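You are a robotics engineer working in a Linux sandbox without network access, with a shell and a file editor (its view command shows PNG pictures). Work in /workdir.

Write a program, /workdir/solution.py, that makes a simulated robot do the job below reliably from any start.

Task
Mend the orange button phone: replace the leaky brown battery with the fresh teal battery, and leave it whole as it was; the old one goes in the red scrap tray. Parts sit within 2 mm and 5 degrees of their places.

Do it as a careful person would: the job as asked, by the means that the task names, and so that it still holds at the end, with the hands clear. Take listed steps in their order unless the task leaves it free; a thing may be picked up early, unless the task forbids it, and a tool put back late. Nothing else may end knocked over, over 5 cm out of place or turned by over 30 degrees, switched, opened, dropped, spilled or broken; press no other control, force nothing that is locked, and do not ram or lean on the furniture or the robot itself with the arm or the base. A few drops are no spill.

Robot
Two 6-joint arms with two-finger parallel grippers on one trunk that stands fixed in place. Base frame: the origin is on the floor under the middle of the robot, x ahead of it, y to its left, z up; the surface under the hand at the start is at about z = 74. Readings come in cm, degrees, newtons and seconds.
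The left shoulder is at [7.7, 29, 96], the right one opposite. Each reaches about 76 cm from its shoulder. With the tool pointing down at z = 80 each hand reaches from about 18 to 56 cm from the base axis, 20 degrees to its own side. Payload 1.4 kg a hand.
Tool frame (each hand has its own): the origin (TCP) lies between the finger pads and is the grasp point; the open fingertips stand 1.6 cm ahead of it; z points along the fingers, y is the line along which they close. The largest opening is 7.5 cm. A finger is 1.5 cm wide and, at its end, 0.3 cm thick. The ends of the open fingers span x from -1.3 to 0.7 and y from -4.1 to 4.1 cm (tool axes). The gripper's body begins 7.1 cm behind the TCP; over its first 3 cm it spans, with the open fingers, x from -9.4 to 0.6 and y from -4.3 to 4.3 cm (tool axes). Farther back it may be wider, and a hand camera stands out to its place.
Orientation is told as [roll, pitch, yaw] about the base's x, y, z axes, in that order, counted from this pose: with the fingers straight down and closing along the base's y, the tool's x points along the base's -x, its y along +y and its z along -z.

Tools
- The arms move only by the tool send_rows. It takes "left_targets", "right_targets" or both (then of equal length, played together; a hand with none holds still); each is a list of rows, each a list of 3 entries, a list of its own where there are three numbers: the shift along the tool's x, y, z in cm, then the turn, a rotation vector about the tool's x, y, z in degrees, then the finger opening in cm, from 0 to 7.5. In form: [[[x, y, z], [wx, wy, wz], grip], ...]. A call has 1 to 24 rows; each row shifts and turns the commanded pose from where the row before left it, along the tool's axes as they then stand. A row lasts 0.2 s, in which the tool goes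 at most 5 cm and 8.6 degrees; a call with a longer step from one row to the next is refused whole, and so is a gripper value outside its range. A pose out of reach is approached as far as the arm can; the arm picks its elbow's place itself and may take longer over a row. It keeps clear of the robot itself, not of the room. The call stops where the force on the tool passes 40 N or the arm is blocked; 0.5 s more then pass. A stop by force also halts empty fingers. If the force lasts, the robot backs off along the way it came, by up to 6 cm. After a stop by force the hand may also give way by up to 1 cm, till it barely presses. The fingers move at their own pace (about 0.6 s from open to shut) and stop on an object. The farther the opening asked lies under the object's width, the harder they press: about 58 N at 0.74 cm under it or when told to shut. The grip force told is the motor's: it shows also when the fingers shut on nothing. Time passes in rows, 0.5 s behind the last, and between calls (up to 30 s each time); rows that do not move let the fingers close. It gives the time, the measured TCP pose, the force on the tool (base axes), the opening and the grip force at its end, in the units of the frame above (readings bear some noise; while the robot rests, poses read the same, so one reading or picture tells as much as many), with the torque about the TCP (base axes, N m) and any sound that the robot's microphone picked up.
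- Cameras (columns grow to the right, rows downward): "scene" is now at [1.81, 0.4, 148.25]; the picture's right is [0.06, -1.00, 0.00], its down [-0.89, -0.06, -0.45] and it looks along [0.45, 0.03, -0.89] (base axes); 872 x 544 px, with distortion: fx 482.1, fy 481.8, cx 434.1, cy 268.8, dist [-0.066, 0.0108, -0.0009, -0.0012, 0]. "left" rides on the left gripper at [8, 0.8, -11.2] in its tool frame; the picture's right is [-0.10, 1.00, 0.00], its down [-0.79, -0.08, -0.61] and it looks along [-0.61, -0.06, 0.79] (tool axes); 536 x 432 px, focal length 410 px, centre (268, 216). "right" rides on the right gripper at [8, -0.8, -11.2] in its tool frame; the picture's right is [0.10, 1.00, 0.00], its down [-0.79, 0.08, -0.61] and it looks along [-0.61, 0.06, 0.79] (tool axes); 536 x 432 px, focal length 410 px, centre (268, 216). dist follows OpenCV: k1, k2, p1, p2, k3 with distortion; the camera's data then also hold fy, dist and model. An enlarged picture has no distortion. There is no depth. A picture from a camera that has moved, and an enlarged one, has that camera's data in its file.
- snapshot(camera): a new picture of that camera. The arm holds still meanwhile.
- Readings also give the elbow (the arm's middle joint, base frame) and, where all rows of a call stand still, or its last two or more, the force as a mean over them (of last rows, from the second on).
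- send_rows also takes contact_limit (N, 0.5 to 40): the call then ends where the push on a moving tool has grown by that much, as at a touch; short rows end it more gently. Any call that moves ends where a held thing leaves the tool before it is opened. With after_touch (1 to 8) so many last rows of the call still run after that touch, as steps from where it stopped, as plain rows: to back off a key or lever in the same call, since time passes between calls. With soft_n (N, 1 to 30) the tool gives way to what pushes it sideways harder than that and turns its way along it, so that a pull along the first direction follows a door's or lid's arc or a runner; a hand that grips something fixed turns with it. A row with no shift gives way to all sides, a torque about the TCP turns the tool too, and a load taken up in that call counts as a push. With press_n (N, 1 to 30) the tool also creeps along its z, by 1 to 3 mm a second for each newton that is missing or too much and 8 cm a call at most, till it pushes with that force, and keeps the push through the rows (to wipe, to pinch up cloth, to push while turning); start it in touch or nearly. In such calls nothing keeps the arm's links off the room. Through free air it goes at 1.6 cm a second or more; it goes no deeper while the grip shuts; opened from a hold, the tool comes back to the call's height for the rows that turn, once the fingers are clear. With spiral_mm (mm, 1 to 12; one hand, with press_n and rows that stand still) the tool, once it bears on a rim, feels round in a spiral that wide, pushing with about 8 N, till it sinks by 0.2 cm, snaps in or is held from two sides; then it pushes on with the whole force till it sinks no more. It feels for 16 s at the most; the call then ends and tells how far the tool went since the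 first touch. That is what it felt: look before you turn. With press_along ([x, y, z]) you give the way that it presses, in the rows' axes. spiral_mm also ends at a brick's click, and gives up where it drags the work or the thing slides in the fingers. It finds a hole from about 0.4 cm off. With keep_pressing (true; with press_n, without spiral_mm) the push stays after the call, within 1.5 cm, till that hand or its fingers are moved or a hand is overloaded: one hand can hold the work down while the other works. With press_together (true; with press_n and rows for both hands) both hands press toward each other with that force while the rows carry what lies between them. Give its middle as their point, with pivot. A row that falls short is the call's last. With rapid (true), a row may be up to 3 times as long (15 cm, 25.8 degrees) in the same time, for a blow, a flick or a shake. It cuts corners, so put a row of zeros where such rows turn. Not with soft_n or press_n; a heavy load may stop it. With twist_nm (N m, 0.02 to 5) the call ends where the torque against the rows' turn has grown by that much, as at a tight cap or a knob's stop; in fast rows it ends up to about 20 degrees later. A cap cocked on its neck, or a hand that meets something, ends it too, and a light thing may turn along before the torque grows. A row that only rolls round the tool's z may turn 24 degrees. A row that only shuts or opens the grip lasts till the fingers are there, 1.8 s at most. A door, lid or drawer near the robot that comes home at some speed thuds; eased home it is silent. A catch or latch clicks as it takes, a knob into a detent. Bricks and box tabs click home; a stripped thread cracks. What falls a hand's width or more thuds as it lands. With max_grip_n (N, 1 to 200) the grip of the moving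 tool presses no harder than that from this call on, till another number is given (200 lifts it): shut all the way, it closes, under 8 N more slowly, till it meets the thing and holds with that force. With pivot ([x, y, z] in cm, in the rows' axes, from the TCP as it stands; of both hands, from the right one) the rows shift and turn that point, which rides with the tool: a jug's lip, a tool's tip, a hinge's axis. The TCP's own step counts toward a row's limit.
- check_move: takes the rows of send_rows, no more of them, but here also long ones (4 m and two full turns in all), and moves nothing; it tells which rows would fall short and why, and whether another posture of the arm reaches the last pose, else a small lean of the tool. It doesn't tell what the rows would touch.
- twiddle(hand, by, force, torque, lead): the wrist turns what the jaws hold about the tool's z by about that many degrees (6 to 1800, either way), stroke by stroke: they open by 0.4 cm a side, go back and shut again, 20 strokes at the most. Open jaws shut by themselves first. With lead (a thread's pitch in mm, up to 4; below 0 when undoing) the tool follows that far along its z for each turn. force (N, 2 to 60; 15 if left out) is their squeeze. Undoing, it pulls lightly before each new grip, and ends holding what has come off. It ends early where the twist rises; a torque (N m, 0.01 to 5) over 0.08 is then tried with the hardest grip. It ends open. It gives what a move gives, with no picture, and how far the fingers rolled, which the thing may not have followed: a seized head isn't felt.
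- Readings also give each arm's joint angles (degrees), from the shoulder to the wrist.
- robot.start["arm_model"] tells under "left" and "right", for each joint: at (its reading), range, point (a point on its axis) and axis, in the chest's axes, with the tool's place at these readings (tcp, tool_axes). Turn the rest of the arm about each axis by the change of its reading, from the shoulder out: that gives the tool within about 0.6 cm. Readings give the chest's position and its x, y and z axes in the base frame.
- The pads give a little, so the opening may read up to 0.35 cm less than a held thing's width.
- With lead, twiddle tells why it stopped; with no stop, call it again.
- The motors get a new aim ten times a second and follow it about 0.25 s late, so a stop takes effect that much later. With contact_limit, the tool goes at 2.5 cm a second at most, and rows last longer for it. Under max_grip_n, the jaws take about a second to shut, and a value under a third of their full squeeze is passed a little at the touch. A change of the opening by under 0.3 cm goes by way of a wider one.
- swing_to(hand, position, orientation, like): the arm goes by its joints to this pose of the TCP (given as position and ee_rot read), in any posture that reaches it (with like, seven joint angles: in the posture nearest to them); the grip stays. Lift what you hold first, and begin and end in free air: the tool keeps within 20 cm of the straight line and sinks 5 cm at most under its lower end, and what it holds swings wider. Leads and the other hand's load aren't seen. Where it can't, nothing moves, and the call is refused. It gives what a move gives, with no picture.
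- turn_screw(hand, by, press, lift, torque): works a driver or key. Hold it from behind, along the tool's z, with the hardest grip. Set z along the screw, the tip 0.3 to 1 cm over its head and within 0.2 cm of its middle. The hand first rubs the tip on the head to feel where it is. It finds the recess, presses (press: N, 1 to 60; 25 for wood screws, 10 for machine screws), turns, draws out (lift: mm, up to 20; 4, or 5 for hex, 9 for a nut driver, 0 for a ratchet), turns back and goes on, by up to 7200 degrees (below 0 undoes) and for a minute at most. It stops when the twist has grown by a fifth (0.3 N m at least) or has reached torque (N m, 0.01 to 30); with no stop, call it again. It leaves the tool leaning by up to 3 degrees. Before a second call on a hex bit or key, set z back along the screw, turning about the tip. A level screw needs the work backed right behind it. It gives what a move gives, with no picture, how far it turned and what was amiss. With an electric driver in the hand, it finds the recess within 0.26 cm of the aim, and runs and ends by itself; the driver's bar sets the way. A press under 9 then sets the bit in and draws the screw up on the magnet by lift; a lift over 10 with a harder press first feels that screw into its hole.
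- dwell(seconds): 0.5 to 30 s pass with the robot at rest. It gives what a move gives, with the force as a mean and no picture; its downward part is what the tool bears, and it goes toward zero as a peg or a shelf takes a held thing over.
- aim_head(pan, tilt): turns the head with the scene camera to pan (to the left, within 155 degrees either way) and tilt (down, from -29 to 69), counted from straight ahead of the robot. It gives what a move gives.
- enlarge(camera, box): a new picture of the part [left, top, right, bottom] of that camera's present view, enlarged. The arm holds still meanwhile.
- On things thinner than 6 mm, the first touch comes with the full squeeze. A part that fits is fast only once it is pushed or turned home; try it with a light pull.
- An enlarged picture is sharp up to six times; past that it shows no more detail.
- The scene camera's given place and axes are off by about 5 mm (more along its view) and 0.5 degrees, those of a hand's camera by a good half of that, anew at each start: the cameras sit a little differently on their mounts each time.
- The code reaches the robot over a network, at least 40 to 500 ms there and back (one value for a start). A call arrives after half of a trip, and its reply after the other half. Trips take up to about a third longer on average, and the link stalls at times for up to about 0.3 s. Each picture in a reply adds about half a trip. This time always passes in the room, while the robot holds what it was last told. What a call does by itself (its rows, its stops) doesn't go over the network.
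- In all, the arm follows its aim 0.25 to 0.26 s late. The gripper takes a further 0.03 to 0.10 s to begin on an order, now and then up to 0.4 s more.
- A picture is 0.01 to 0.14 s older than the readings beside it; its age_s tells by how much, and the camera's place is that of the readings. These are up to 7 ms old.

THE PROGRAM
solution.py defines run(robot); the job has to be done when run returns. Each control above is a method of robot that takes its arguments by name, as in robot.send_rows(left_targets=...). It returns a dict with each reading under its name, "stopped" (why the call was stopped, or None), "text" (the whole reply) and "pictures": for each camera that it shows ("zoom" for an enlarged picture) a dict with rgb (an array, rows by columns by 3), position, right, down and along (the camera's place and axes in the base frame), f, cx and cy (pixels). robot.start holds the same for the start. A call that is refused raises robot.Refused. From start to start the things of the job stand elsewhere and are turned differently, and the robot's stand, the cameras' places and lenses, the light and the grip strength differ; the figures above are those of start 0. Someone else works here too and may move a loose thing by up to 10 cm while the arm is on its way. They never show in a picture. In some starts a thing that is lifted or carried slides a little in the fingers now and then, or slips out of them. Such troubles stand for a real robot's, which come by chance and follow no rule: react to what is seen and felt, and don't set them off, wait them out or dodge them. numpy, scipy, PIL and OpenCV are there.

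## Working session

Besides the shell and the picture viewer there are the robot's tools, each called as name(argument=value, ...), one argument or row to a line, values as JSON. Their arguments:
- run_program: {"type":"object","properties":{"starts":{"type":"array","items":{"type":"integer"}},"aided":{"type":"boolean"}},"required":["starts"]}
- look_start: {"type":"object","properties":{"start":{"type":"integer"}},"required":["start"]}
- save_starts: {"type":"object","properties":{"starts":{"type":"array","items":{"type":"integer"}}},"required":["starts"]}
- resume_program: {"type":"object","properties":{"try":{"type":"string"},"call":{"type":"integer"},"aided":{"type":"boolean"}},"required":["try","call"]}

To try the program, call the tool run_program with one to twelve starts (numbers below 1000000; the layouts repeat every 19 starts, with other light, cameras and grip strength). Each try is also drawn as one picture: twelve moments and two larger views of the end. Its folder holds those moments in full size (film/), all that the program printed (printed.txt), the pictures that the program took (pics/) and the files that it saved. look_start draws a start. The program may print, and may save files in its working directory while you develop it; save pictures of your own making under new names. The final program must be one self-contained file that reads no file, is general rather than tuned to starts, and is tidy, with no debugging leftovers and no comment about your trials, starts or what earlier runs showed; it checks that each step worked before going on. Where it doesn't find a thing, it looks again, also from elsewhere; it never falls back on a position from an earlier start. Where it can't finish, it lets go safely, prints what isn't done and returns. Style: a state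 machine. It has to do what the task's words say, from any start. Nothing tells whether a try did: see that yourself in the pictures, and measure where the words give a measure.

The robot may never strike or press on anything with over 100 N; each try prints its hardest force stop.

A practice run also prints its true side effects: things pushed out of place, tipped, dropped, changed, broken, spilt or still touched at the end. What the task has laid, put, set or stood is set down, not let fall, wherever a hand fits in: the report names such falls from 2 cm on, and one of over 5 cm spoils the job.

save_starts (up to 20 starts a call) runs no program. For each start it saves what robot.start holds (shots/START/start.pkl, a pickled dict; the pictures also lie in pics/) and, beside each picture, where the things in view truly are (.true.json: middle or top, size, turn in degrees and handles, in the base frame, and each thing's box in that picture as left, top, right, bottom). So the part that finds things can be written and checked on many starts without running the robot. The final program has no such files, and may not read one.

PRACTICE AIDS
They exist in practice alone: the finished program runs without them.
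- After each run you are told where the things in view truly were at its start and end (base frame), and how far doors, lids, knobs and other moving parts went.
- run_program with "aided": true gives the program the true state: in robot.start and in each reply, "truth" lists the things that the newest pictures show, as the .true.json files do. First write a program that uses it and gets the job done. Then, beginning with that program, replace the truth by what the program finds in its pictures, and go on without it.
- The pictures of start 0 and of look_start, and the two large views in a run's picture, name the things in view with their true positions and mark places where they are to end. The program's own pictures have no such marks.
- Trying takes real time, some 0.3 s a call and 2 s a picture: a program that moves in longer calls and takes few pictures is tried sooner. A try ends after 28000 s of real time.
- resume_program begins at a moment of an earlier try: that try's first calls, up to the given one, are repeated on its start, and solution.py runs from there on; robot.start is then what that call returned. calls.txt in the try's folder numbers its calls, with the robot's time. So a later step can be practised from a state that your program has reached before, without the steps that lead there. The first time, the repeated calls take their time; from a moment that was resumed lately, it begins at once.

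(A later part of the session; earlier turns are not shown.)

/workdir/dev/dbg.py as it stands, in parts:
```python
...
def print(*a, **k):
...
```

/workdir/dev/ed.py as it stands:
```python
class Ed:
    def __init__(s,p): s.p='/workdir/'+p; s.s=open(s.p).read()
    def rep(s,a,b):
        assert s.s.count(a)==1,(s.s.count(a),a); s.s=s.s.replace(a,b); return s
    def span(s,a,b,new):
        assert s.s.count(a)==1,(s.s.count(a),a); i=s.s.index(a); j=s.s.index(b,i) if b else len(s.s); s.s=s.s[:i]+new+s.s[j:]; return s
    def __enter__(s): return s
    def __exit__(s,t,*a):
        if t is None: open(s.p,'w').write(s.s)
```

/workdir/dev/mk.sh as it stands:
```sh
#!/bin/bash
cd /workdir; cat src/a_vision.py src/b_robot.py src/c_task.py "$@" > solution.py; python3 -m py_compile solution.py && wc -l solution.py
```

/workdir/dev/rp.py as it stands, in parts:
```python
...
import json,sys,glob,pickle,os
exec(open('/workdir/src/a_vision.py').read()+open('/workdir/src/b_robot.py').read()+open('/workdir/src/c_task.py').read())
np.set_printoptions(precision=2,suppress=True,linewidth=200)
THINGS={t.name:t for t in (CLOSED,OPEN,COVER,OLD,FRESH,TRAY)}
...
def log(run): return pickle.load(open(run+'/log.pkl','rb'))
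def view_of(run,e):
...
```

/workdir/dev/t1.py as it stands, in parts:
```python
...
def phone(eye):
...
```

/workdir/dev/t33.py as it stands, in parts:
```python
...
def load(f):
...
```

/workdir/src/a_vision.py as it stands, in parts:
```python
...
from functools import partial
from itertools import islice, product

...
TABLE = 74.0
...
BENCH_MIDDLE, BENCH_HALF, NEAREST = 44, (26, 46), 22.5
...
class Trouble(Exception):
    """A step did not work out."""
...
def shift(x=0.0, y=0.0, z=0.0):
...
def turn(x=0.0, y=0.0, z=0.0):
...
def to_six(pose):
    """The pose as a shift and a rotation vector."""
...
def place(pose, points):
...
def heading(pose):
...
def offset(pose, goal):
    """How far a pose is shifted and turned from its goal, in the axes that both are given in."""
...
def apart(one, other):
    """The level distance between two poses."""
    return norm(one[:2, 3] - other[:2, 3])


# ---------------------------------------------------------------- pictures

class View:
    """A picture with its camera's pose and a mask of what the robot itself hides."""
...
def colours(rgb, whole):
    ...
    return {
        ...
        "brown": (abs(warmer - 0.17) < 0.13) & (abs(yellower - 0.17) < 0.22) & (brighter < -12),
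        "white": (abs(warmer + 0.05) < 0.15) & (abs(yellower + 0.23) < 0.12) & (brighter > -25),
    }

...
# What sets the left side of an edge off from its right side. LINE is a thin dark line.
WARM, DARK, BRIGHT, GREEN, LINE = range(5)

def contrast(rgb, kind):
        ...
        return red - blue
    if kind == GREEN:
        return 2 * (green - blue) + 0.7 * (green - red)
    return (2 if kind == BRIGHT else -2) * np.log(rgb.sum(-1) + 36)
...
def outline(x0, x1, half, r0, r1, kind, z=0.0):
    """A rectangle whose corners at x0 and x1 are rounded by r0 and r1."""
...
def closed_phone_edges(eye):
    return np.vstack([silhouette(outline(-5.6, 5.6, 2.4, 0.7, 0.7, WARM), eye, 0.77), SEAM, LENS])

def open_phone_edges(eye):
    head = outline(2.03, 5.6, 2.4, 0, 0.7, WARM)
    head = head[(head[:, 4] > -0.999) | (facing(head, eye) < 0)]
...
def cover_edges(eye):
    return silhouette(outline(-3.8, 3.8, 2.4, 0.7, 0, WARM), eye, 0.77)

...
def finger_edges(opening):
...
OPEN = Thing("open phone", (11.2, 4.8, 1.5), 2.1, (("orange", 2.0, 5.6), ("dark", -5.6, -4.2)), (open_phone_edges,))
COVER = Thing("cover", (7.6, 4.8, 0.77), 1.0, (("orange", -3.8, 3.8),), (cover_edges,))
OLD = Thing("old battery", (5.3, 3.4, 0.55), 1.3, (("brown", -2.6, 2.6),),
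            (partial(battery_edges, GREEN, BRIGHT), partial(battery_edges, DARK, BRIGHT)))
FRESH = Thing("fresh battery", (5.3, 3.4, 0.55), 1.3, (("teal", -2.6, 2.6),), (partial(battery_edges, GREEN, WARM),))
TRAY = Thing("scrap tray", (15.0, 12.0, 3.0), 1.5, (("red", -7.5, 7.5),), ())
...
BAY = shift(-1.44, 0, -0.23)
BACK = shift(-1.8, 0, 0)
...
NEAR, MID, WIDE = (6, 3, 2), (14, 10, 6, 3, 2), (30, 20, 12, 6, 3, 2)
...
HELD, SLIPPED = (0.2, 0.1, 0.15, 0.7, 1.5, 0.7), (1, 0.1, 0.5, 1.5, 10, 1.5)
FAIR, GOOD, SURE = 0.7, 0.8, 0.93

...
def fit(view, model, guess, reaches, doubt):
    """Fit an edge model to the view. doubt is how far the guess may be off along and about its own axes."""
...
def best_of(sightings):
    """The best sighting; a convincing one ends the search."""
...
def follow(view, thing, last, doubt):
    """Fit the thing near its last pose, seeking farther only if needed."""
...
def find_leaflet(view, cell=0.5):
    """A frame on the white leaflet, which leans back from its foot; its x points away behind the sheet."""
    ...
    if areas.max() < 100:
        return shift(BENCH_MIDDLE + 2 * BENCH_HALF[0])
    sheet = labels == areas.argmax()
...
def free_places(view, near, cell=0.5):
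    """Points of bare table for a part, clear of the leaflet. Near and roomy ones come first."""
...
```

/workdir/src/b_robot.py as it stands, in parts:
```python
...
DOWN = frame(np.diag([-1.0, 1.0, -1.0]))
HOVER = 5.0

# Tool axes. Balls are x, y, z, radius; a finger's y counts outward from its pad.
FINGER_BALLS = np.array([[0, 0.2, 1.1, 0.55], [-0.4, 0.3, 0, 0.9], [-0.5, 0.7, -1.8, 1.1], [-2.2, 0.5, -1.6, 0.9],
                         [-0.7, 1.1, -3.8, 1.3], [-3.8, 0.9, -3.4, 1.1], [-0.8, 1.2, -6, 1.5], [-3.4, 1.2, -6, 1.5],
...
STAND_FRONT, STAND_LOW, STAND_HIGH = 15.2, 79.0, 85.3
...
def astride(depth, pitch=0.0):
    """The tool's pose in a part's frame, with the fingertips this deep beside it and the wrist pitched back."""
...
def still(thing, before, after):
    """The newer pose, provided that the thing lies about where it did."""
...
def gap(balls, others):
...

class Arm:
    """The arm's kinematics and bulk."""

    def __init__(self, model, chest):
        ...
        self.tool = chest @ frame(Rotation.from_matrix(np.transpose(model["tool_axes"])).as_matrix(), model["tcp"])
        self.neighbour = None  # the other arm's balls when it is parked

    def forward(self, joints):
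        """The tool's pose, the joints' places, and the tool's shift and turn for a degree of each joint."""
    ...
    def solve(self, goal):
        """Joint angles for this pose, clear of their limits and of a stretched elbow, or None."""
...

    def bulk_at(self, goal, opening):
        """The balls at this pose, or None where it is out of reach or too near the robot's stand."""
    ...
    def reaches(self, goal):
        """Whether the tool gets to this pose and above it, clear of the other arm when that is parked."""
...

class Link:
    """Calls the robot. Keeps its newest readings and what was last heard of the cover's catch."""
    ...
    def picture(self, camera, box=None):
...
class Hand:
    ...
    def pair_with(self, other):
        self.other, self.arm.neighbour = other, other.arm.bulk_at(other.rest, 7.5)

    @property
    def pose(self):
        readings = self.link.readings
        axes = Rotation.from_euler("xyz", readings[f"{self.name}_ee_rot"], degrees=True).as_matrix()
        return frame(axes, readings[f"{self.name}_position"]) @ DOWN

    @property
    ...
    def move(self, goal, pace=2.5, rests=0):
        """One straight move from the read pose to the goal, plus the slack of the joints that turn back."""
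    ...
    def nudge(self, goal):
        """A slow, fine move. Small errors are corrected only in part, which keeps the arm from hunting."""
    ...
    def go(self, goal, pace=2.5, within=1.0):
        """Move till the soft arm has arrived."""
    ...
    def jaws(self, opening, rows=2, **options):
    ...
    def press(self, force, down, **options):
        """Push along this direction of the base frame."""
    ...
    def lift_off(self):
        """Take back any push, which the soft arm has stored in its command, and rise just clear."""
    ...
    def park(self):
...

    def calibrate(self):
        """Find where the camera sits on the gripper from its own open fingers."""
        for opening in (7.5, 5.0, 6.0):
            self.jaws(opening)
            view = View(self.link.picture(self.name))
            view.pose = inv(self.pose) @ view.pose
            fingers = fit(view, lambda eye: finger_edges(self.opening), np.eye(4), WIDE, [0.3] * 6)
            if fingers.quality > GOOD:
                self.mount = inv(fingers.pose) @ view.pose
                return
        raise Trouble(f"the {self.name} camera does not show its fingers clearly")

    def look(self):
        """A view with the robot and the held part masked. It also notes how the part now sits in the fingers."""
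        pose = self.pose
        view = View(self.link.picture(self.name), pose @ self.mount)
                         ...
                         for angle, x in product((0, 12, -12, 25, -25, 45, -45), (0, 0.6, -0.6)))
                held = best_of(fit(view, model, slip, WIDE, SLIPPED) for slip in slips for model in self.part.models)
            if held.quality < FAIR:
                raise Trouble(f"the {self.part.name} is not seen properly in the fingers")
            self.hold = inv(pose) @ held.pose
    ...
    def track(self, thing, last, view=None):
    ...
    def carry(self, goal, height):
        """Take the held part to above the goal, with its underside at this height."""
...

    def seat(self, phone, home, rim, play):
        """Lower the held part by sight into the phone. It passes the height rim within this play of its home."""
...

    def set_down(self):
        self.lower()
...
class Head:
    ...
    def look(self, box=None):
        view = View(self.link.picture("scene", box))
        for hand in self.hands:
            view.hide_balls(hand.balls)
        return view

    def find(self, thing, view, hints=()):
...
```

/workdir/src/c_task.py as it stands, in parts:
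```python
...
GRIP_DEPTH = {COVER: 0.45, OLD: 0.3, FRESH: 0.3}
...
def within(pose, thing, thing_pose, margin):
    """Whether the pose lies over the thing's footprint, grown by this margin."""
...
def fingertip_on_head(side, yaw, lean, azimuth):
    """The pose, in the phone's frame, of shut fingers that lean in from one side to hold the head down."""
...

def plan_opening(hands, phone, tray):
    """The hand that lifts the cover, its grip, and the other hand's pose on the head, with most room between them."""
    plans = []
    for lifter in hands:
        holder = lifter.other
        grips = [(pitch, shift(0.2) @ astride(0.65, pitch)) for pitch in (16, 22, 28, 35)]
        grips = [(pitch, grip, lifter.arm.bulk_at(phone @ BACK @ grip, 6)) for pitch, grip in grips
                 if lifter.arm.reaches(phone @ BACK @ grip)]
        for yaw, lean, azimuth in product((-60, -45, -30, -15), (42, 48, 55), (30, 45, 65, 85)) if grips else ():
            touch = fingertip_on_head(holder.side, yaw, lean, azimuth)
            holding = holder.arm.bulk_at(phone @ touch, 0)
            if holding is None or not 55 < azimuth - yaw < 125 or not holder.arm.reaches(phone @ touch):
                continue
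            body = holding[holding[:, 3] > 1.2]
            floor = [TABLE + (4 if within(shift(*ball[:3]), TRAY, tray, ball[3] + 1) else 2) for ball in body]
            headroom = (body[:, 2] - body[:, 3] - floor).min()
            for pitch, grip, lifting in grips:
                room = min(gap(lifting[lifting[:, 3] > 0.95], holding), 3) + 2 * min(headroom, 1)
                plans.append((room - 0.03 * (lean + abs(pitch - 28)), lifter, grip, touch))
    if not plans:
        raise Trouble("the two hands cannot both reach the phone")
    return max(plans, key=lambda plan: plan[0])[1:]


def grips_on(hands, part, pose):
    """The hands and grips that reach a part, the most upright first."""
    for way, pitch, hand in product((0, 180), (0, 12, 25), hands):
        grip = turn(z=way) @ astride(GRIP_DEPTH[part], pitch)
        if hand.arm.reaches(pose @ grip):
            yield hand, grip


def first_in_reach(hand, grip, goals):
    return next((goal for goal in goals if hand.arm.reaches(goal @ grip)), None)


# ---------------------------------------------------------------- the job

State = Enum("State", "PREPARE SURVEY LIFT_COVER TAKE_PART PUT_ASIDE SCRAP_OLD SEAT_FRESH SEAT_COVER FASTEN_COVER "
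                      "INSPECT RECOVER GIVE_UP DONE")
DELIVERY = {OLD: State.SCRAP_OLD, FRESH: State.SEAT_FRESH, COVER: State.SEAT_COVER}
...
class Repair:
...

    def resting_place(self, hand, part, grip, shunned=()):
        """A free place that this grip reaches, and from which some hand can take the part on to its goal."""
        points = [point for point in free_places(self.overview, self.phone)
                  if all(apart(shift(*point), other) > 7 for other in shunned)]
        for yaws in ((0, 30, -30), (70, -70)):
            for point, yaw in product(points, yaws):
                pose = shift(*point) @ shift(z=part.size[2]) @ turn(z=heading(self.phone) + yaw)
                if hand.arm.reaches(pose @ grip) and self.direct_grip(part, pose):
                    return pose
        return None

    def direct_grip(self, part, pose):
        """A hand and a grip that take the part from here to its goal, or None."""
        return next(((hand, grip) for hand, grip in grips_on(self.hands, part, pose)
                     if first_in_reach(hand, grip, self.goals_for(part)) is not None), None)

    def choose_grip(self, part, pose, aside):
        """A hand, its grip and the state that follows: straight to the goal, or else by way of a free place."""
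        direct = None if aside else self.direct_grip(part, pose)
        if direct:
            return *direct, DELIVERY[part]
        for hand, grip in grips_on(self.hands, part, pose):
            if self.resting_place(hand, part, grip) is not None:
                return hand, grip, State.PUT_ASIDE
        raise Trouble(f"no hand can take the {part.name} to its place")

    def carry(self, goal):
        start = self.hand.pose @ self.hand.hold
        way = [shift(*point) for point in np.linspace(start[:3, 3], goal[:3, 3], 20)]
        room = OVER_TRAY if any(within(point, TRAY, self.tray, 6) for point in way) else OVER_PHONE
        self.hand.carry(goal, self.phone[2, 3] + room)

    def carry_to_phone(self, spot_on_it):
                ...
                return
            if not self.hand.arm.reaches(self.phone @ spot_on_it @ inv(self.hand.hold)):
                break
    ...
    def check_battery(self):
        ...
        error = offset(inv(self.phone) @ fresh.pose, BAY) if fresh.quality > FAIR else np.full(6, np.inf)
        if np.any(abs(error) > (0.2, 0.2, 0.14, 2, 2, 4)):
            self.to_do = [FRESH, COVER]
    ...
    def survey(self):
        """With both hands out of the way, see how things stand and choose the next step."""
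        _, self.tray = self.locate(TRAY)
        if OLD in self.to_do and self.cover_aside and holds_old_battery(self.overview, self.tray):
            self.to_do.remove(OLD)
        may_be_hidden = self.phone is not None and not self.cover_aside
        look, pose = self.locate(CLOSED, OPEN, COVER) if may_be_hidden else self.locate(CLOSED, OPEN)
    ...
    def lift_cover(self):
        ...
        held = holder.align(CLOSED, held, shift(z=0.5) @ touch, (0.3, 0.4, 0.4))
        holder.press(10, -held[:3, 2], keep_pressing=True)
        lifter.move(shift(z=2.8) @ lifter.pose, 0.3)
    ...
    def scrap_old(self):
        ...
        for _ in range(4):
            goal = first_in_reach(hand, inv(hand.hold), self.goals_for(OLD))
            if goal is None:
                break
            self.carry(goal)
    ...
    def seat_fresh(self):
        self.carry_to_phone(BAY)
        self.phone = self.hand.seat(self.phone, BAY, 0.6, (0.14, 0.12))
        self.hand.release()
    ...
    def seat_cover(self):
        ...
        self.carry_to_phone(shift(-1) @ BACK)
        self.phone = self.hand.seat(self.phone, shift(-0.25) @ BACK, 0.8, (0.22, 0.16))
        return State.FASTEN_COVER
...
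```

View /workdir/v/m.jpg

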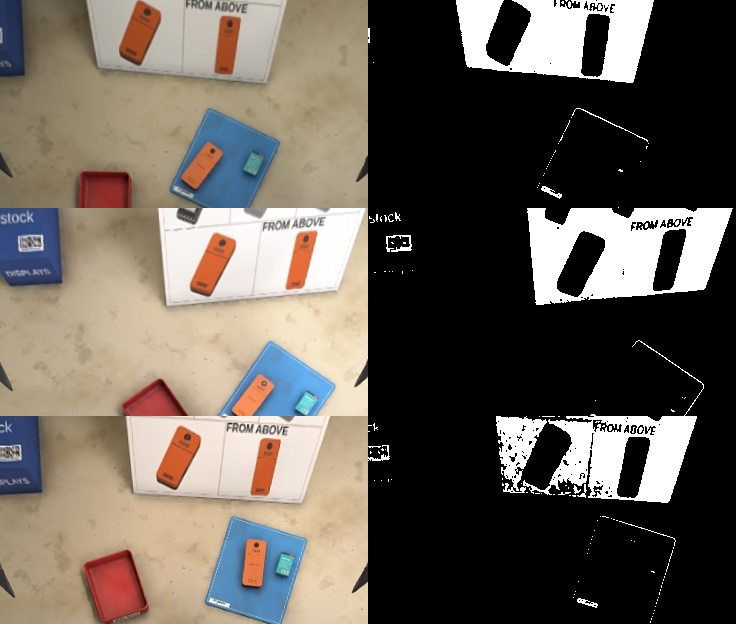

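```bash
cd /workdir; python3 - <<'E'
import sys; sys.path.insert(0,'dev')
from ed import Ed
with Ed('src/a_vision.py') as e:
    e.rep("(abs(yellower + 0.23) < 0.12) & (brighter > -25)","(abs(yellower + 0.22) < 0.14) & (brighter > -60)")
with Ed('src/b_robot.py') as e:
    e.rep("        self.neighbour = None  # the other arm's balls when it is parked\n",
          "        self.neighbour = None  # the other arm's balls when it is parked\n        self.leaflet = FAR_AWAY\n")
    e.span('    def bulk_at(','class Link','''    def before_leaflet(self, balls):
        return -(place(inv(self.leaflet), balls[:, :3])[:, 0] + balls[:, 3]).max()

    def posture(self, goal, opening):
        """The arm at this pose, or None where that is out of reach or too near the robot's stand or the leaflet."""
        joints = self.solve(goal)
        if joints is None:
            return None
        balls = self.balls(joints, opening)
        x, _, z, radius = balls.T
        to_stand = np.hypot(np.maximum(x - STAND_FRONT, 0), z - z.clip(STAND_LOW, STAND_HIGH)) - radius
        if to_stand.min() < 0.7 or self.before_leaflet(balls) < 2:
            return None
        return Posture(balls, np.interp(joints[2], (30, 65, 130, 170), (0, 1, 1, 0.3)))

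    def ease(self, goal):
        """How well the arm works at this pose and above it, clear of the parked one: from 0 (not at all) to 1."""
        if abs(heading(goal @ DOWN)) > 100:
            return 0
        least = 1
        for height in (0, HOVER):
            posture = self.posture(shift(z=height) @ goal, 5)
            if posture is None or gap(posture.balls, self.neighbour) < 2:
                return 0
            least = min(least, posture.ease)
        return least


''')
    e.rep('''class Arm:
''','''# ease is 1 for a well bent elbow. A nearly straight one is unsteady, and a folded one stiff.
Posture = namedtuple("Posture", "balls ease")


class Arm:
''')
    e.rep("other.arm.bulk_at(other.rest, 7.5)","other.arm.posture(other.rest, 7.5).balls")
with Ed('src/a_vision.py') as e:
    e.rep("return shift(BENCH_MIDDLE + 2 * BENCH_HALF[0])","return FAR_AWAY")
    e.rep('''    return norm(one[:2, 3] - other[:2, 3])
''','''    return norm(one[:2, 3] - other[:2, 3])


FAR_AWAY = shift(200)
''')
E
python3 dev/t33.py | head -19
cat > dev/t35.py <<'E'
exec(open('/workdir/dev/rp.py').read())
fs=sorted(glob.glob('runs/02[34]_start*/survey.pkl'),key=lambda f:int(f.split('start')[1].split('/')[0]))
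class R: pass
for f in fs:
    d=pickle.load(open(f,'rb')); v=View(d['view'][0]); v.hidden=d['view'][1]; s=int(f.split('start')[1].split('/')[0])%19
    if s not in (2,5,7,10,11,14,15,18,3,12,13): continue
    r=R(); r.start=d['start']; J=Repair(r); phone=d['closed phone']; tray=d['scrap tray']
    for h in J.hands: h.arm.leaflet=find_leaflet(v)
    plans=[]
    for lifter in J.hands:
        holder=lifter.other
        grips=[(p,shift(0.2)@astride(0.65,p)) for p in (16,22,28,35)]
        grips=[(p,g,lifter.arm.posture(phone@BACK@g,6)) for p,g in grips if lifter.arm.ease(phone@BACK@g)]
        for yaw,lean,az in product((-75,-60,-45,-30,-15,0,15),(36,42,48,55),(30,45,65,85,100)) if grips else ():
            if not 55<az-yaw<125: continue
            t=fingertip_on_head(holder.side,yaw,lean,az); ho=holder.arm.posture(phone@t,0)
            if ho is None or not holder.arm.ease(phone@t): continue
            body=ho.balls[ho.balls[:,3]>1.2]
            floor=[TABLE+(4 if within(shift(*b[:3]),TRAY,tray,b[3]+1) else 2) for b in body]
            head=(body[:,2]-body[:,3]-floor).min(); bl=holder.arm.before_leaflet(ho.balls)
            for p,g,li in grips:
                ga=gap(li.balls[li.balls[:,3]>.95],ho.balls)
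                sc=min(ga,3)+2*min(head,1)+.6*min(bl,5)+1.5*(ho.ease+li.ease)-.03*(lean+abs(p-28))
                plans.append((round(sc,2),lifter.name[0],p,yaw,lean,az,'gap %.1f head %.1f board %.1f ease %.2f %.2f'%(ga,head,bl,ho.ease,li.ease)))
    plans.sort(reverse=True); print(s,len(plans))
    for p in plans[:2]: print('    ',*p)
    print('   old grid',*[p for p in plans if -60<=p[3]<=-15 and p[4]>40 and p[5]<90][0])
E
time python3 dev/t35.py
```

```text
0 [57.62  0.   74.  ] 13.0 true yaw 13.0 foot ends in frame [0.02 0.02]
1 [61.18  0.   74.  ] -5.2 true yaw -5.0 foot ends in frame [-0.93 -1.06]
2 [68.98  0.   74.  ] -1.5
3 [53.77  0.   74.  ] 3.4 true yaw 3.0 foot ends in frame [-0.54 -0.26]
4 [60.1  0.  74. ] -1.0 true yaw -2.0 foot ends in frame [-0.33  0.31]
5 [64.89  0.   74.  ] -1.6
6 [66.06  0.   74.  ] -4.9 true yaw -6.0 foot ends in frame [-1.3 -0.6]
7 [63.52  0.   74.  ] 5.4
8 [55.94  0.   74.  ] 5.5 true yaw 5.0 foot ends in frame [-1.52 -1.18]
9 [58.49  0.   74.  ] 6.5 true yaw 6.0 foot ends in frame [-0.42 -0.09]
10 [67.59  0.   74.  ] 3.6
11 [57.39  0.   74.  ] -1.5 true yaw -2.0 foot ends in frame [-0.21  0.09]
12 [50.63  0.   74.  ] -3.0 true yaw -3.0 foot ends in frame [-0.78 -0.79]
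13 [57.59  0.   74.  ] 1.1 true yaw 0.0 foot ends in frame [-0.38  0.3 ]
14 [51.78  0.   74.  ] 1.5 true yaw 2.0 foot ends in frame [0.82 0.53]
15 [56.29  0.   74.  ] 1.8 true yaw 2.0 foot ends in frame [-0.82 -0.95]
16 [65.06  0.   74.  ] -7.1
17 [58.09  0.   74.  ] 5.3 true yaw 5.0 foot ends in frame [0.07 0.27]
18 [60.11  0.   74.  ] -3.2 true yaw -4.0 foot ends in frame [-1.25 -0.73]
2 304
     9.35 l 35 -15 48 65 gap 3.4 head 1.5 board 14.8 ease 1.00 1.00
     9.35 l 35 -15 42 65 gap 2.8 head 2.0 board 15.3 ease 1.00 1.00
   old grid 9.35 l 35 -15 48 65 gap 3.4 head 1.5 board 14.8 ease 1.00 1.00
3 280
     9.04 r 35 -15 42 65 gap 2.8 head 2.0 board 5.4 ease 1.00 0.80
     8.91 r 35 -15 48 65 gap 3.4 head 1.5 board 4.8 ease 1.00 0.80
   old grid 9.04 r 35 -15 42 65 gap 2.8 head 2.0 board 5.4 ease 1.00 0.80
5 300
     9.35 r 35 -15 48 65 gap 3.4 head 1.5 board 11.6 ease 1.00 1.00
     9.35 r 35 -15 42 65 gap 2.8 head 2.0 board 12.2 ease 1.00 1.00
   old grid 9.35 r 35 -15 48 65 gap 3.4 head 1.5 board 11.6 ease 1.00 1.00
7 108
     8.67 l 35 0 55 85 gap 2.6 head 0.9 board 5.6 ease 1.00 1.00
     8.61 l 35 15 48 85 gap 2.4 head 0.9 board 6.4 ease 1.00 1.00
   old grid 8.09 l 35 -15 55 85 gap 2.0 head 1.1 board 5.7 ease 1.00 1.00
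10 132
     8.25 r 35 0 55 85 gap 2.6 head 0.9 board 17.5 ease 1.00 0.72
     8.19 r 35 15 48 85 gap 2.4 head 0.9 board 18.5 ease 1.00 0.72
   old grid 7.67 r 35 -15 55 85 gap 2.0 head 1.1 board 17.8 ease 1.00 0.72
11 256
     9.35 l 35 -15 48 65 gap 3.4 head 1.5 board 5.7 ease 1.00 1.00
     9.35 l 35 -15 42 65 gap 2.8 head 2.0 board 6.4 ease 1.00 1.00
   old grid 9.35 l 35 -15 48 65 gap 3.4 head 1.5 board 5.7 ease 1.00 1.00
12 303
     9.37 r 28 -45 36 30 gap 2.9 head 2.4 board 5.1 ease 0.92 0.80
     9.27 r 28 -30 42 45 gap 2.8 head 2.0 board 6.5 ease 1.00 0.80
   old grid 9.27 r 28 -30 42 45 gap 2.8 head 2.0 board 6.5 ease 1.00 0.80
13 216
     8.68 r 35 0 55 85 gap 2.6 head 0.9 board 5.9 ease 1.00 1.00
     8.62 r 35 15 48 85 gap 2.4 head 0.9 board 6.8 ease 1.00 1.00
   old grid 8.22 r 35 -15 42 65 gap 2.8 head 2.0 board 3.1 ease 1.00 1.00
14 261
     8.5 r 28 0 42 65 gap 2.2 head 1.6 board 6.6 ease 1.00 0.71
     8.18 r 28 -30 55 65 gap 2.3 head 1.0 board 5.5 ease 1.00 0.71
   old grid 8.18 r 28 -30 55 65 gap 2.3 head 1.0 board 5.5 ease 1.00 0.71
15 296
     9.2 l 35 -15 42 65 gap 2.8 head 2.0 board 4.7 ease 1.00 1.00
     9.07 l 35 -15 36 65 gap 2.4 head 2.5 board 5.6 ease 1.00 1.00
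   old grid 9.2 l 35 -15 42 65 gap 2.8 head 2.0 board 4.7 ease 1.00 1.00
18 90
     7.89 l 35 0 55 85 gap 2.6 head 0.9 board 4.9 ease 1.00 0.50
     7.87 l 35 15 48 85 gap 2.4 head 0.9 board 5.8 ease 1.00 0.50
   old grid 7.34 l 35 -15 55 85 gap 2.0 head 1.1 board 5.5 ease 1.00 0.50
real	0m21.859s
user	0m20.146s
sys	0m0.712s
```

```bash
cd /workdir; python3 - <<'E'
import sys; sys.path.insert(0,'dev')
from ed import Ed
with Ed('src/b_robot.py') as e:
    e.rep('''    @property
    def joints(self):''','''    @property
    def upthrust(self):
        return self.link.readings[f"{self.name}_ft_force"][2]

    @property
    def joints(self):''')
    e.span('    def calibrate(self):','    def look(self):\n        """A view with','''    def calibrate(self):
        """Find where the camera sits on the gripper from its own open fingers, which need a bright ground."""
        for (x, y), opening in product(((0, 0), (9, 5), (9, -12), (16, -4)), (7.5, 5.0)):
            self.asked_opening = opening
            self.go(shift(x, y * self.side) @ self.rest, 3.5, within=2)
            self.jaws(opening)
            view = View(self.link.picture(self.name))
            view.pose = inv(self.pose) @ view.pose
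            fingers = fit(view, lambda eye: finger_edges(self.opening), np.eye(4), WIDE, [0.3] * 6)
            if fingers.quality > GOOD:
                self.mount = inv(fingers.pose) @ view.pose
                return
        raise Trouble(f"the {self.name} camera does not show its fingers clearly")

''')
    e.rep('''                held = best_of(fit(view, model, slip, WIDE, SLIPPED) for slip in slips for model in self.part.models)
            if held.quality < FAIR:
''','''                refits = (fit(view, model, slip, WIDE, SLIPPED) for slip in slips for model in self.part.models)
                held = best_of(chain([held], refits))
            if held.quality < POOR:
''')
    e.span('    def seat(self','    def set_down','''    def seat(self, phone, home, rim, play, landed):
        """Lower the held part by sight into the phone, from the height rim on within this play of its home.

        It is done at the height landed. Where the part comes down on an edge, it is lifted and lined up anew.
        """
        stalled, last_height = 0, np.inf
        for _ in range(40):
            phone = still(OPEN, phone, self.track(OPEN, phone))
            error = offset(inv(phone) @ self.pose @ self.hold, home)
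            height, tilt = error[2], abs(error[3:]).max()
            stuck = stalled > 3 or self.upthrust > TOUCH
            inside = np.all(abs(error[:2]) < 2 * np.array(play)) and tilt < 4
            if inside and height < (0.35 if stuck else landed) or self.link.catch == "snap":
                return phone
            if stuck:
                self.lift_off()
                stalled = 0
                continue
            on_line = np.all(abs(error[:2]) < np.add(play, 0.3 * max(height - rim - 0.2, 0))) and tilt < 1.5
            sinking = on_line or inside and height < rim - 0.2
            stalled = stalled + 1 if sinking and last_height - 0.05 < height < rim + 0.2 else 0
            last_height = height
            self.nudge(phone @ shift(z=min(height - 0.35, rim + 0.3) if sinking else rim + 0.3) @ home @ inv(self.hold))
        raise Trouble(f"the {self.part.name} does not go into its place")

    def lower(self):
        """Lower the held part till it rests: it then pushes back, or the soft arm no longer follows its command."""
        stalled = 0
        with suppress(Trouble):
            for _ in range(20):
                before = self.pose[2, 3]
                self.move(shift(z=-0.5) @ self.pose, 0.4)
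                stalled = stalled + 1 if before - self.pose[2, 3] < 0.17 else 0
                if stalled == 3 or self.upthrust > TOUCH:
                    break
            self.move(shift(z=0.3 * max(stalled, 0.6)) @ self.pose, 0.4)

''')
    e.rep("HOVER = 5.0\n","HOVER = 5.0\n# An upward force beyond the joints' friction.\nTOUCH = 6.0\n")
with Ed('src/a_vision.py') as e:
    e.rep("from itertools import islice, product","from itertools import chain, islice, product")
    e.rep("FAIR, GOOD, SURE = 0.7, 0.8, 0.93","POOR, FAIR, GOOD, SURE = 0.6, 0.7, 0.8, 0.93")
with Ed('src/c_task.py') as e:
    e.span('def plan_opening','# ---------------------------------------------------------------- the job','''def plan_opening(hands, phone, tray):
    """The hand that lifts the cover, its grip, and the other hand's pose on the head, with most room around them."""
    plans = []
    for lifter in hands:
        holder = lifter.other
        grips = [(pitch, shift(0.2) @ astride(0.65, pitch)) for pitch in (16, 22, 28, 35)]
        grips = [(pitch, grip, lifter.arm.posture(phone @ BACK @ grip, 6)) for pitch, grip in grips
                 if lifter.arm.ease(phone @ BACK @ grip)]
        for yaw, lean, azimuth in product((-60, -45, -30, -15, 0), (42, 48, 55), (30, 45, 65, 85)):
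            touch = fingertip_on_head(holder.side, yaw, lean, azimuth)
            if not (grips and 55 < azimuth - yaw < 125 and holder.arm.ease(phone @ touch)):
                continue
            holding, holder_ease = holder.arm.posture(phone @ touch, 0) or (None, 0)
            body = holding[holding[:, 3] > 1.2]
            floor = [TABLE + (4 if within(shift(*ball[:3]), TRAY, tray, ball[3] + 1) else 2) for ball in body]
            headroom = (body[:, 2] - body[:, 3] - floor).min()
            room = 2 * min(headroom, 1) + 0.6 * min(holder.arm.before_leaflet(holding), 5)
            for pitch, grip, (lifting, lifter_ease) in grips:
                between = min(gap(lifting[lifting[:, 3] > 0.95], holding), 3)
                merit = room + between + 1.5 * (holder_ease + lifter_ease) - 0.03 * (lean + abs(pitch - 28))
                plans.append((merit, lifter, grip, touch))
    if not plans:
        raise Trouble("the two hands cannot both reach the phone")
    return max(plans, key=lambda plan: plan[0])[1:]


Grasp = namedtuple("Grasp", "ease hand grip")


def grasps_of(hands, part, pose):
    """The grasps that reach a part, the easiest and most upright first."""
    grasps = []
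    for way, pitch, hand in product((0, 180), (0, 12, 25), hands):
        grip = turn(z=way) @ astride(GRIP_DEPTH[part], pitch)
        grasps.append(Grasp(hand.arm.ease(pose @ grip) * (1 - pitch / 250), hand, grip))
    return sorted((grasp for grasp in grasps if grasp.ease), key=lambda grasp: -grasp.ease)


def easiest_goal(hand, grip, goals):
    """The ease and the goal that suits this grip best; earlier goals are preferred."""
    return max(((hand.arm.ease(goal @ grip) * 0.97 ** i, goal) for i, goal in enumerate(goals)), key=lambda pair: pair[0])


''')
    e.span('    def resting_place','    def carry(self, goal):','''    def resting_place(self, hand, part, grip, shunned=()):
        """A free place that this grip reaches, and from which some hand can take the part on to its goal."""
        points = [point for point in free_places(self.overview, self.phone)
                  if all(apart(shift(*point), other) > 7 for other in shunned)]
        for least, count, yaws in ((0.7, 150, (0, 30, -30)), (0, None, (0, 30, -30, 70, -70))):
            for point, yaw in product(points[:count], yaws):
                pose = shift(*point) @ shift(z=part.size[2]) @ turn(z=heading(self.phone) + yaw)
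                if hand.arm.ease(pose @ grip) > least and self.direct_grasp(part, pose).ease > least:
                    return pose
        return None

    def direct_grasp(self, part, pose):
        """The easiest grasp that takes the part from here to its goal. The tray calls for less precision."""
        best = Grasp(0, None, None)
        for ease, hand, grip in grasps_of(self.hands, part, pose):
            if ease > best.ease:
                at_goal = easiest_goal(hand, grip, self.goals_for(part))[0] ** (0.2 if part is OLD else 1)
                best = max(best, Grasp(min(ease, at_goal), hand, grip), key=lambda grasp: grasp.ease)
        return best

    def choose_grip(self, part, pose, aside):
        """A hand, its grip and the state that follows: straight to the goal, or else by way of a free place."""
        ease, hand, grip = self.direct_grasp(part, pose)
        if ease and not aside:
            return hand, grip, DELIVERY[part]
        for _, hand, grip in grasps_of(self.hands, part, pose):
            if self.resting_place(hand, part, grip) is not None:
                return hand, grip, State.PUT_ASIDE
        raise Trouble(f"no hand can take the {part.name} to its place")

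''')
    e.rep("if not self.hand.arm.reaches(self.phone @ spot_on_it @ inv(self.hand.hold)):","if not self.hand.arm.ease(self.phone @ spot_on_it @ inv(self.hand.hold)):")
    e.rep('''            goal = first_in_reach(hand, inv(hand.hold), self.goals_for(OLD))
            if goal is None:
''','''            ease, goal = easiest_goal(hand, inv(hand.hold), self.goals_for(OLD))
            if not ease:
''')
    e.rep("BAY, 0.6, (0.14, 0.12))","BAY, 0.6, (0.14, 0.12), 0.12)")
    e.rep("0.8, (0.22, 0.16))","0.8, (0.22, 0.16), 0.3)")
    e.rep("holder.press(10,","holder.press(15,")
    e.rep("if np.any(abs(error) > (0.2, 0.2, 0.14, 2, 2, 4)):","if np.any(abs(error - (0, 0, -0.06, 0, 0, 0)) > (0.2, 0.2, 0.17, 1.8, 1.8, 4)):")
    e.rep('''        _, self.tray = self.locate(TRAY)
''','''        _, self.tray = self.locate(TRAY)
        for hand in self.hands:
            hand.arm.leaflet = find_leaflet(self.overview)
''')
    e.rep('''        for hand in self.hands:
            hand.park()
            hand.calibrate()
''','''        for hand in self.hands:
            hand.calibrate()
            hand.park()
''')
E
cat > dev/t24.py <<'E'
exec(open('/workdir/dev/rp.py').read())
import time
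fs=sorted(glob.glob('runs/02[34]_start*/survey.pkl'),key=lambda f:int(f.split('start')[1].split('/')[0]))
class R: pass
for f in fs:
    t0=time.time()
    d=pickle.load(open(f,'rb')); v=View(d['view'][0]); v.hidden=d['view'][1]
    r=R(); r.start=d['start']; J=Repair(r); J.phone=d['closed phone']; J.tray=d['scrap tray']; J.overview=v
    for h in J.hands: h.arm.leaflet=find_leaflet(v)
    lifter,grip,touch=plan_opening(J.hands,J.phone,J.tray)
    rest=J.resting_place(lifter,COVER,grip)
    o=[int(f.split('start')[1].split('/')[0])%19,lifter.name[0],to_six(rest)[[0,1,5]].round(),'%.2f'%lifter.arm.ease(rest@grip),'d%.0f'%apart(rest,J.phone),'tray',J.tray[:2,3].round()]
    for part,pose in ((OLD,J.phone@BAY),(FRESH,d['fresh battery']),(COVER,rest)):
        h,g,nxt=J.choose_grip(part,pose,False); e,goal=easiest_goal(h,g,J.goals_for(part))
        o+=['|',h.name[0],round(to_six(g@DOWN)[4]),'%.2f %.2f'%(h.arm.ease(pose@g),e),round(heading(goal)),nxt.name[:4]]
    print(*o,'%.0fs'%(time.time()-t0))
E
python3 dev/t24.py
```

```text
0 l [ 46.   9. -34.] 1.00 d17 tray [33. 24.] | l -12 1.00 0.94 0 SCRA | r 0 1.00 1.00 -34 SEAT | l -12 1.00 1.00 -34 SEAT 2s
1 l [ 42.   7. -37.] 1.00 d12 tray [28. 19.] | l -12 1.00 0.76 -25 SCRA | r 0 1.00 1.00 -37 SEAT | l -12 1.00 1.00 -37 SEAT 2s
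2 l [ 42.  11. -23.] 1.00 d14 tray [58. 16.] | l -25 1.00 1.00 0 SCRA | r 0 0.98 1.00 -23 SEAT | l -12 1.00 1.00 -23 SEAT 1s
3 r [ 41. -29.  15.] 0.81 d17 tray [38. 18.] | r -25 1.00 0.32 50 SCRA | r 0 1.00 1.00 15 SEAT | r 0 1.00 1.00 15 SEAT 1s
4 l [ 44.   4. -46.] 1.00 d13 tray [45. 20.] | l -12 1.00 1.00 0 SCRA | r 0 1.00 1.00 -46 SEAT | l -12 1.00 1.00 -46 SEAT 1s
5 r [36.  8. 20.] 1.00 d14 tray [48. 26.] | l -25 1.00 1.00 0 SCRA | r -12 1.00 1.00 20 SEAT | r -12 0.95 1.00 20 SEAT 1s
6 r [28. -3. 50.] 0.79 d15 tray [34. 10.] | r -12 1.00 0.80 0 SCRA | r -12 1.00 1.00 20 SEAT | r 0 1.00 1.00 20 SEAT 2s
7 l [ 36. -21. -40.] 0.79 d21 tray [59. 18.] | l -25 0.62 0.95 0 SCRA | r -25 1.00 1.00 -10 SEAT | r -12 1.00 0.86 -10 SEAT 3s
8 l [ 37.  -6. -38.] 1.00 d12 tray [27.  6.] | r 0 1.00 1.00 0 SCRA | r 0 0.96 1.00 -38 SEAT | r 0 1.00 1.00 -38 SEAT 1s
9 r [41. 15. 36.] 1.00 d17 tray [25. 20.] | l 0 1.00 0.86 0 SCRA | r -12 1.00 1.00 6 SEAT | l 0 1.00 1.00 6 SEAT 1s
10 r [31. -6. 39.] 0.78 d15 tray [39.  6.] | r -12 1.00 0.91 0 SCRA | r 0 1.00 1.00 9 SEAT | r 0 1.00 1.00 9 SEAT 1s
11 l [ 30. -25. -95.] 0.52 d20 tray [41. 16.] | l -25 1.00 1.00 0 SCRA | r 0 1.00 1.00 -25 SEAT | r -12 0.81 1.00 -25 SEAT 5s
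12 r [ 35. -31.  24.] 0.71 d22 tray [34. 12.] | l 0 0.97 1.00 0 SCRA | r 0 1.00 1.00 24 SEAT | r 0 1.00 1.00 24 SEAT 1s
13 r [39. 20. 44.] 0.74 d11 tray [25. 26.] | l 0 1.00 0.78 0 SCRA | r -25 1.00 1.00 14 SEAT | l 0 1.00 1.00 14 SEAT 3s
14 r [37. -3.  6.] 1.00 d13 tray [35. 10.] | r -12 1.00 0.76 0 SCRA | r 0 1.00 1.00 6 SEAT | r 0 1.00 1.00 6 SEAT 2s
15 l [ 43.   7. -15.] 1.00 d12 tray [30. 19.] | r -25 1.00 0.75 50 SCRA | r 0 1.00 1.00 -15 SEAT | l -12 1.00 0.97 -15 SEAT 1s
16 l [ 25.   3. -61.] 0.84 d15 tray [45. 15.] | l -12 1.00 1.00 0 SCRA | r 0 1.00 1.00 -31 SEAT | l -12 1.00 1.00 -31 SEAT 1s
17 l [ 29. -21. -54.] 0.88 d18 tray [35. 17.] | l -12 1.00 1.00 0 SCRA | r 0 1.00 1.00 -24 SEAT | r 0 0.88 1.00 -24 SEAT 1s
18 l [46. -2. -6.] 1.00 d16 tray [36. 16.] | r -25 1.00 0.58 50 SCRA | r 0 1.00 1.00 -6 SEAT | r -25 1.00 1.00 -6 SEAT 1s
```

```bash
cd /workdir; python3 - <<'E'
import sys; sys.path.insert(0,'dev')
from ed import Ed
with Ed('src/c_task.py') as e:
    e.rep("((0.7, 150, (0, 30, -30)), (0, None, (0, 30, -30, 70, -70)))","((0.7, 100, (0, 30, -30)), (0.3, None, (0, 30, -30)), (0, None, (0, 35, -35, 70, -70)))")
E
cat > dev/t36.py <<'E'
exec(open('/workdir/dev/rp.py').read())
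c0=contrast
def c1(rgb,kind):
    if kind==WARM:
        r,g,b=np.moveaxis(np.log(rgb+12),-1,0); return A*(r-g)+B*(g-b)
    return c0(rgb,kind)
res={}
for run in sorted(glob.glob('runs/028_*')):
    for e in log(run):
        if e['kind']!='follow' or e['q']<.55: continue
        v=view_of(run,e); o=[]
        for A,B in ((1,1),(.7,1.4),(.5,1.6)):
            contrast=c1; s=follow(v,THINGS[e['thing']],e['guess'],e['doubt']); o+=[s.quality,abs(offset(s.pose,e['pose'])[:3]).max()]
        res.setdefault((e['thing'],e['doubt']==HELD),[]).append(o)
for k,r in res.items():
    r=np.array(r); print(k,len(r),'q p0/p5/p50',[np.percentile(r[:,i],[0,5,50]) for i in (0,2,4)],'dpos',r[:,3].max().round(2),r[:,5].max().round(2))
E
python3 dev/t36.py
```

```text
('closed phone', False) 63 q p0/p5/p50 [array([0.88, 0.89, 0.95]), array([0.89, 0.9 , 0.95]), array([0.89, 0.9 , 0.94])] dpos 0.01 0.01
('cover', True) 146 q p0/p5/p50 [array([0.67, 0.72, 0.91]), array([0.69, 0.73, 0.93]), array([0.62, 0.73, 0.93])] dpos 0.13 0.16
('old battery', False) 40 q p0/p5/p50 [array([0.55, 0.91, 1.  ]), array([0.59, 0.9 , 0.99]), array([0.59, 0.83, 0.94])] dpos 0.02 0.19
('old battery', True) 28 q p0/p5/p50 [array([0.87, 0.88, 0.93]), array([0.85, 0.85, 0.9 ]), array([0.76, 0.76, 0.84])] dpos 0.0 0.01
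('open phone', False) 180 q p0/p5/p50 [array([0.82, 0.93, 1.  ]), array([0.82, 0.91, 1.  ]), array([0.82, 0.9 , 1.  ])] dpos 0.35 0.31
('fresh battery', False) 45 q p0/p5/p50 [array([0.94, 0.97, 0.99]), array([0.94, 0.97, 0.99]), array([0.94, 0.97, 0.99])] dpos 0.0 0.0
('fresh battery', True) 87 q p0/p5/p50 [array([0.87, 0.88, 0.89]), array([0.87, 0.87, 0.89]), array([0.85, 0.87, 0.89])] dpos 0.0 0.0
('cover', False) 38 q p0/p5/p50 [array([0.95, 0.96, 0.99]), array([0.94, 0.95, 0.99]), array([0.94, 0.95, 0.99])] dpos 0.16 0.16
```

```bash
cd /workdir; cat >> dev/t36.py <<'E'
r=np.array(res[('cover',True)]); print(r[np.argsort(r[:,0])[:14]][:,[0,2,3]])
E
python3 dev/t36.py | tail -14; grep -n -B3 "not seen properly" runs/028_start48/log.txt | cut -c1-200
```

```text
[[0.67 0.69 0.  ]
 [0.68 0.98 0.  ]
 [0.71 0.71 0.  ]
 [0.71 0.71 0.  ]
 [0.71 0.72 0.  ]
 [0.72 0.73 0.  ]
 [0.72 0.74 0.  ]
 [0.72 0.72 0.  ]
 [0.73 0.72 0.  ]
 [0.73 0.75 0.  ]
 [0.73 0.73 0.  ]
 [0.74 0.74 0.  ]
 [0.74 0.73 0.  ]
 [0.75 0.76 0.  ]]
68-      R t64 move<go<carry n12 by [  0.97  17.65  -0.69 -13.    -1.14 -26.92] -> [29.86, -7.02, 79.09] [0.0, -28.2, 37.9] F [-1.3, -3.2, -0.2] w 4.68  
69-        TRUE orange battery cover [30.0, -7.3, 77.7] 39.0 1 [77.2, 78.1]
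70-    #15 follow cover q0.68 [29.98 -6.92 78.03  0.15 -0.26 37.47] look<carry<carry
71:  trouble: the cover is not seen properly in the fingers
```

```bash
cd /workdir; python3 - <<'E'
import sys; sys.path.insert(0,'dev')
from ed import Ed
with Ed('src/a_vision.py') as e:
    e.rep("WARM, DARK, BRIGHT, GREEN, LINE = range(5)","WARM, ORANGE, GREEN, DARK, BRIGHT, LINE = range(6)")
    e.rep('''    if kind == GREEN:
''','''    if kind == ORANGE:
        return 1.4 * (green - blue) + 0.7 * (red - green)
    if kind == GREEN:
''')
    e.rep("outline(-5.6, 5.6, 2.4, 0.7, 0.7, WARM)","outline(-5.6, 5.6, 2.4, 0.7, 0.7, ORANGE)")
    e.rep("outline(2.03, 5.6, 2.4, 0, 0.7, WARM)","outline(2.03, 5.6, 2.4, 0, 0.7, ORANGE)")
    e.rep("outline(-3.8, 3.8, 2.4, 0.7, 0, WARM)","outline(-3.8, 3.8, 2.4, 0.7, 0, ORANGE)")
    e.rep("from itertools import chain, islice, product","from itertools import islice, product")
with Ed('src/b_robot.py') as e:
    e.rep('''                refits = (fit(view, model, slip, WIDE, SLIPPED) for slip in slips for model in self.part.models)
                held = best_of(chain([held], refits))
''','''                slipped = best_of(fit(view, model, slip, WIDE, SLIPPED) for slip in slips for model in self.part.models)
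                held = slipped if slipped.quality > held.quality + 0.08 else held
''')
E
dev/mk.sh dev/dbg.py
```

```text
1278 solution.py
```

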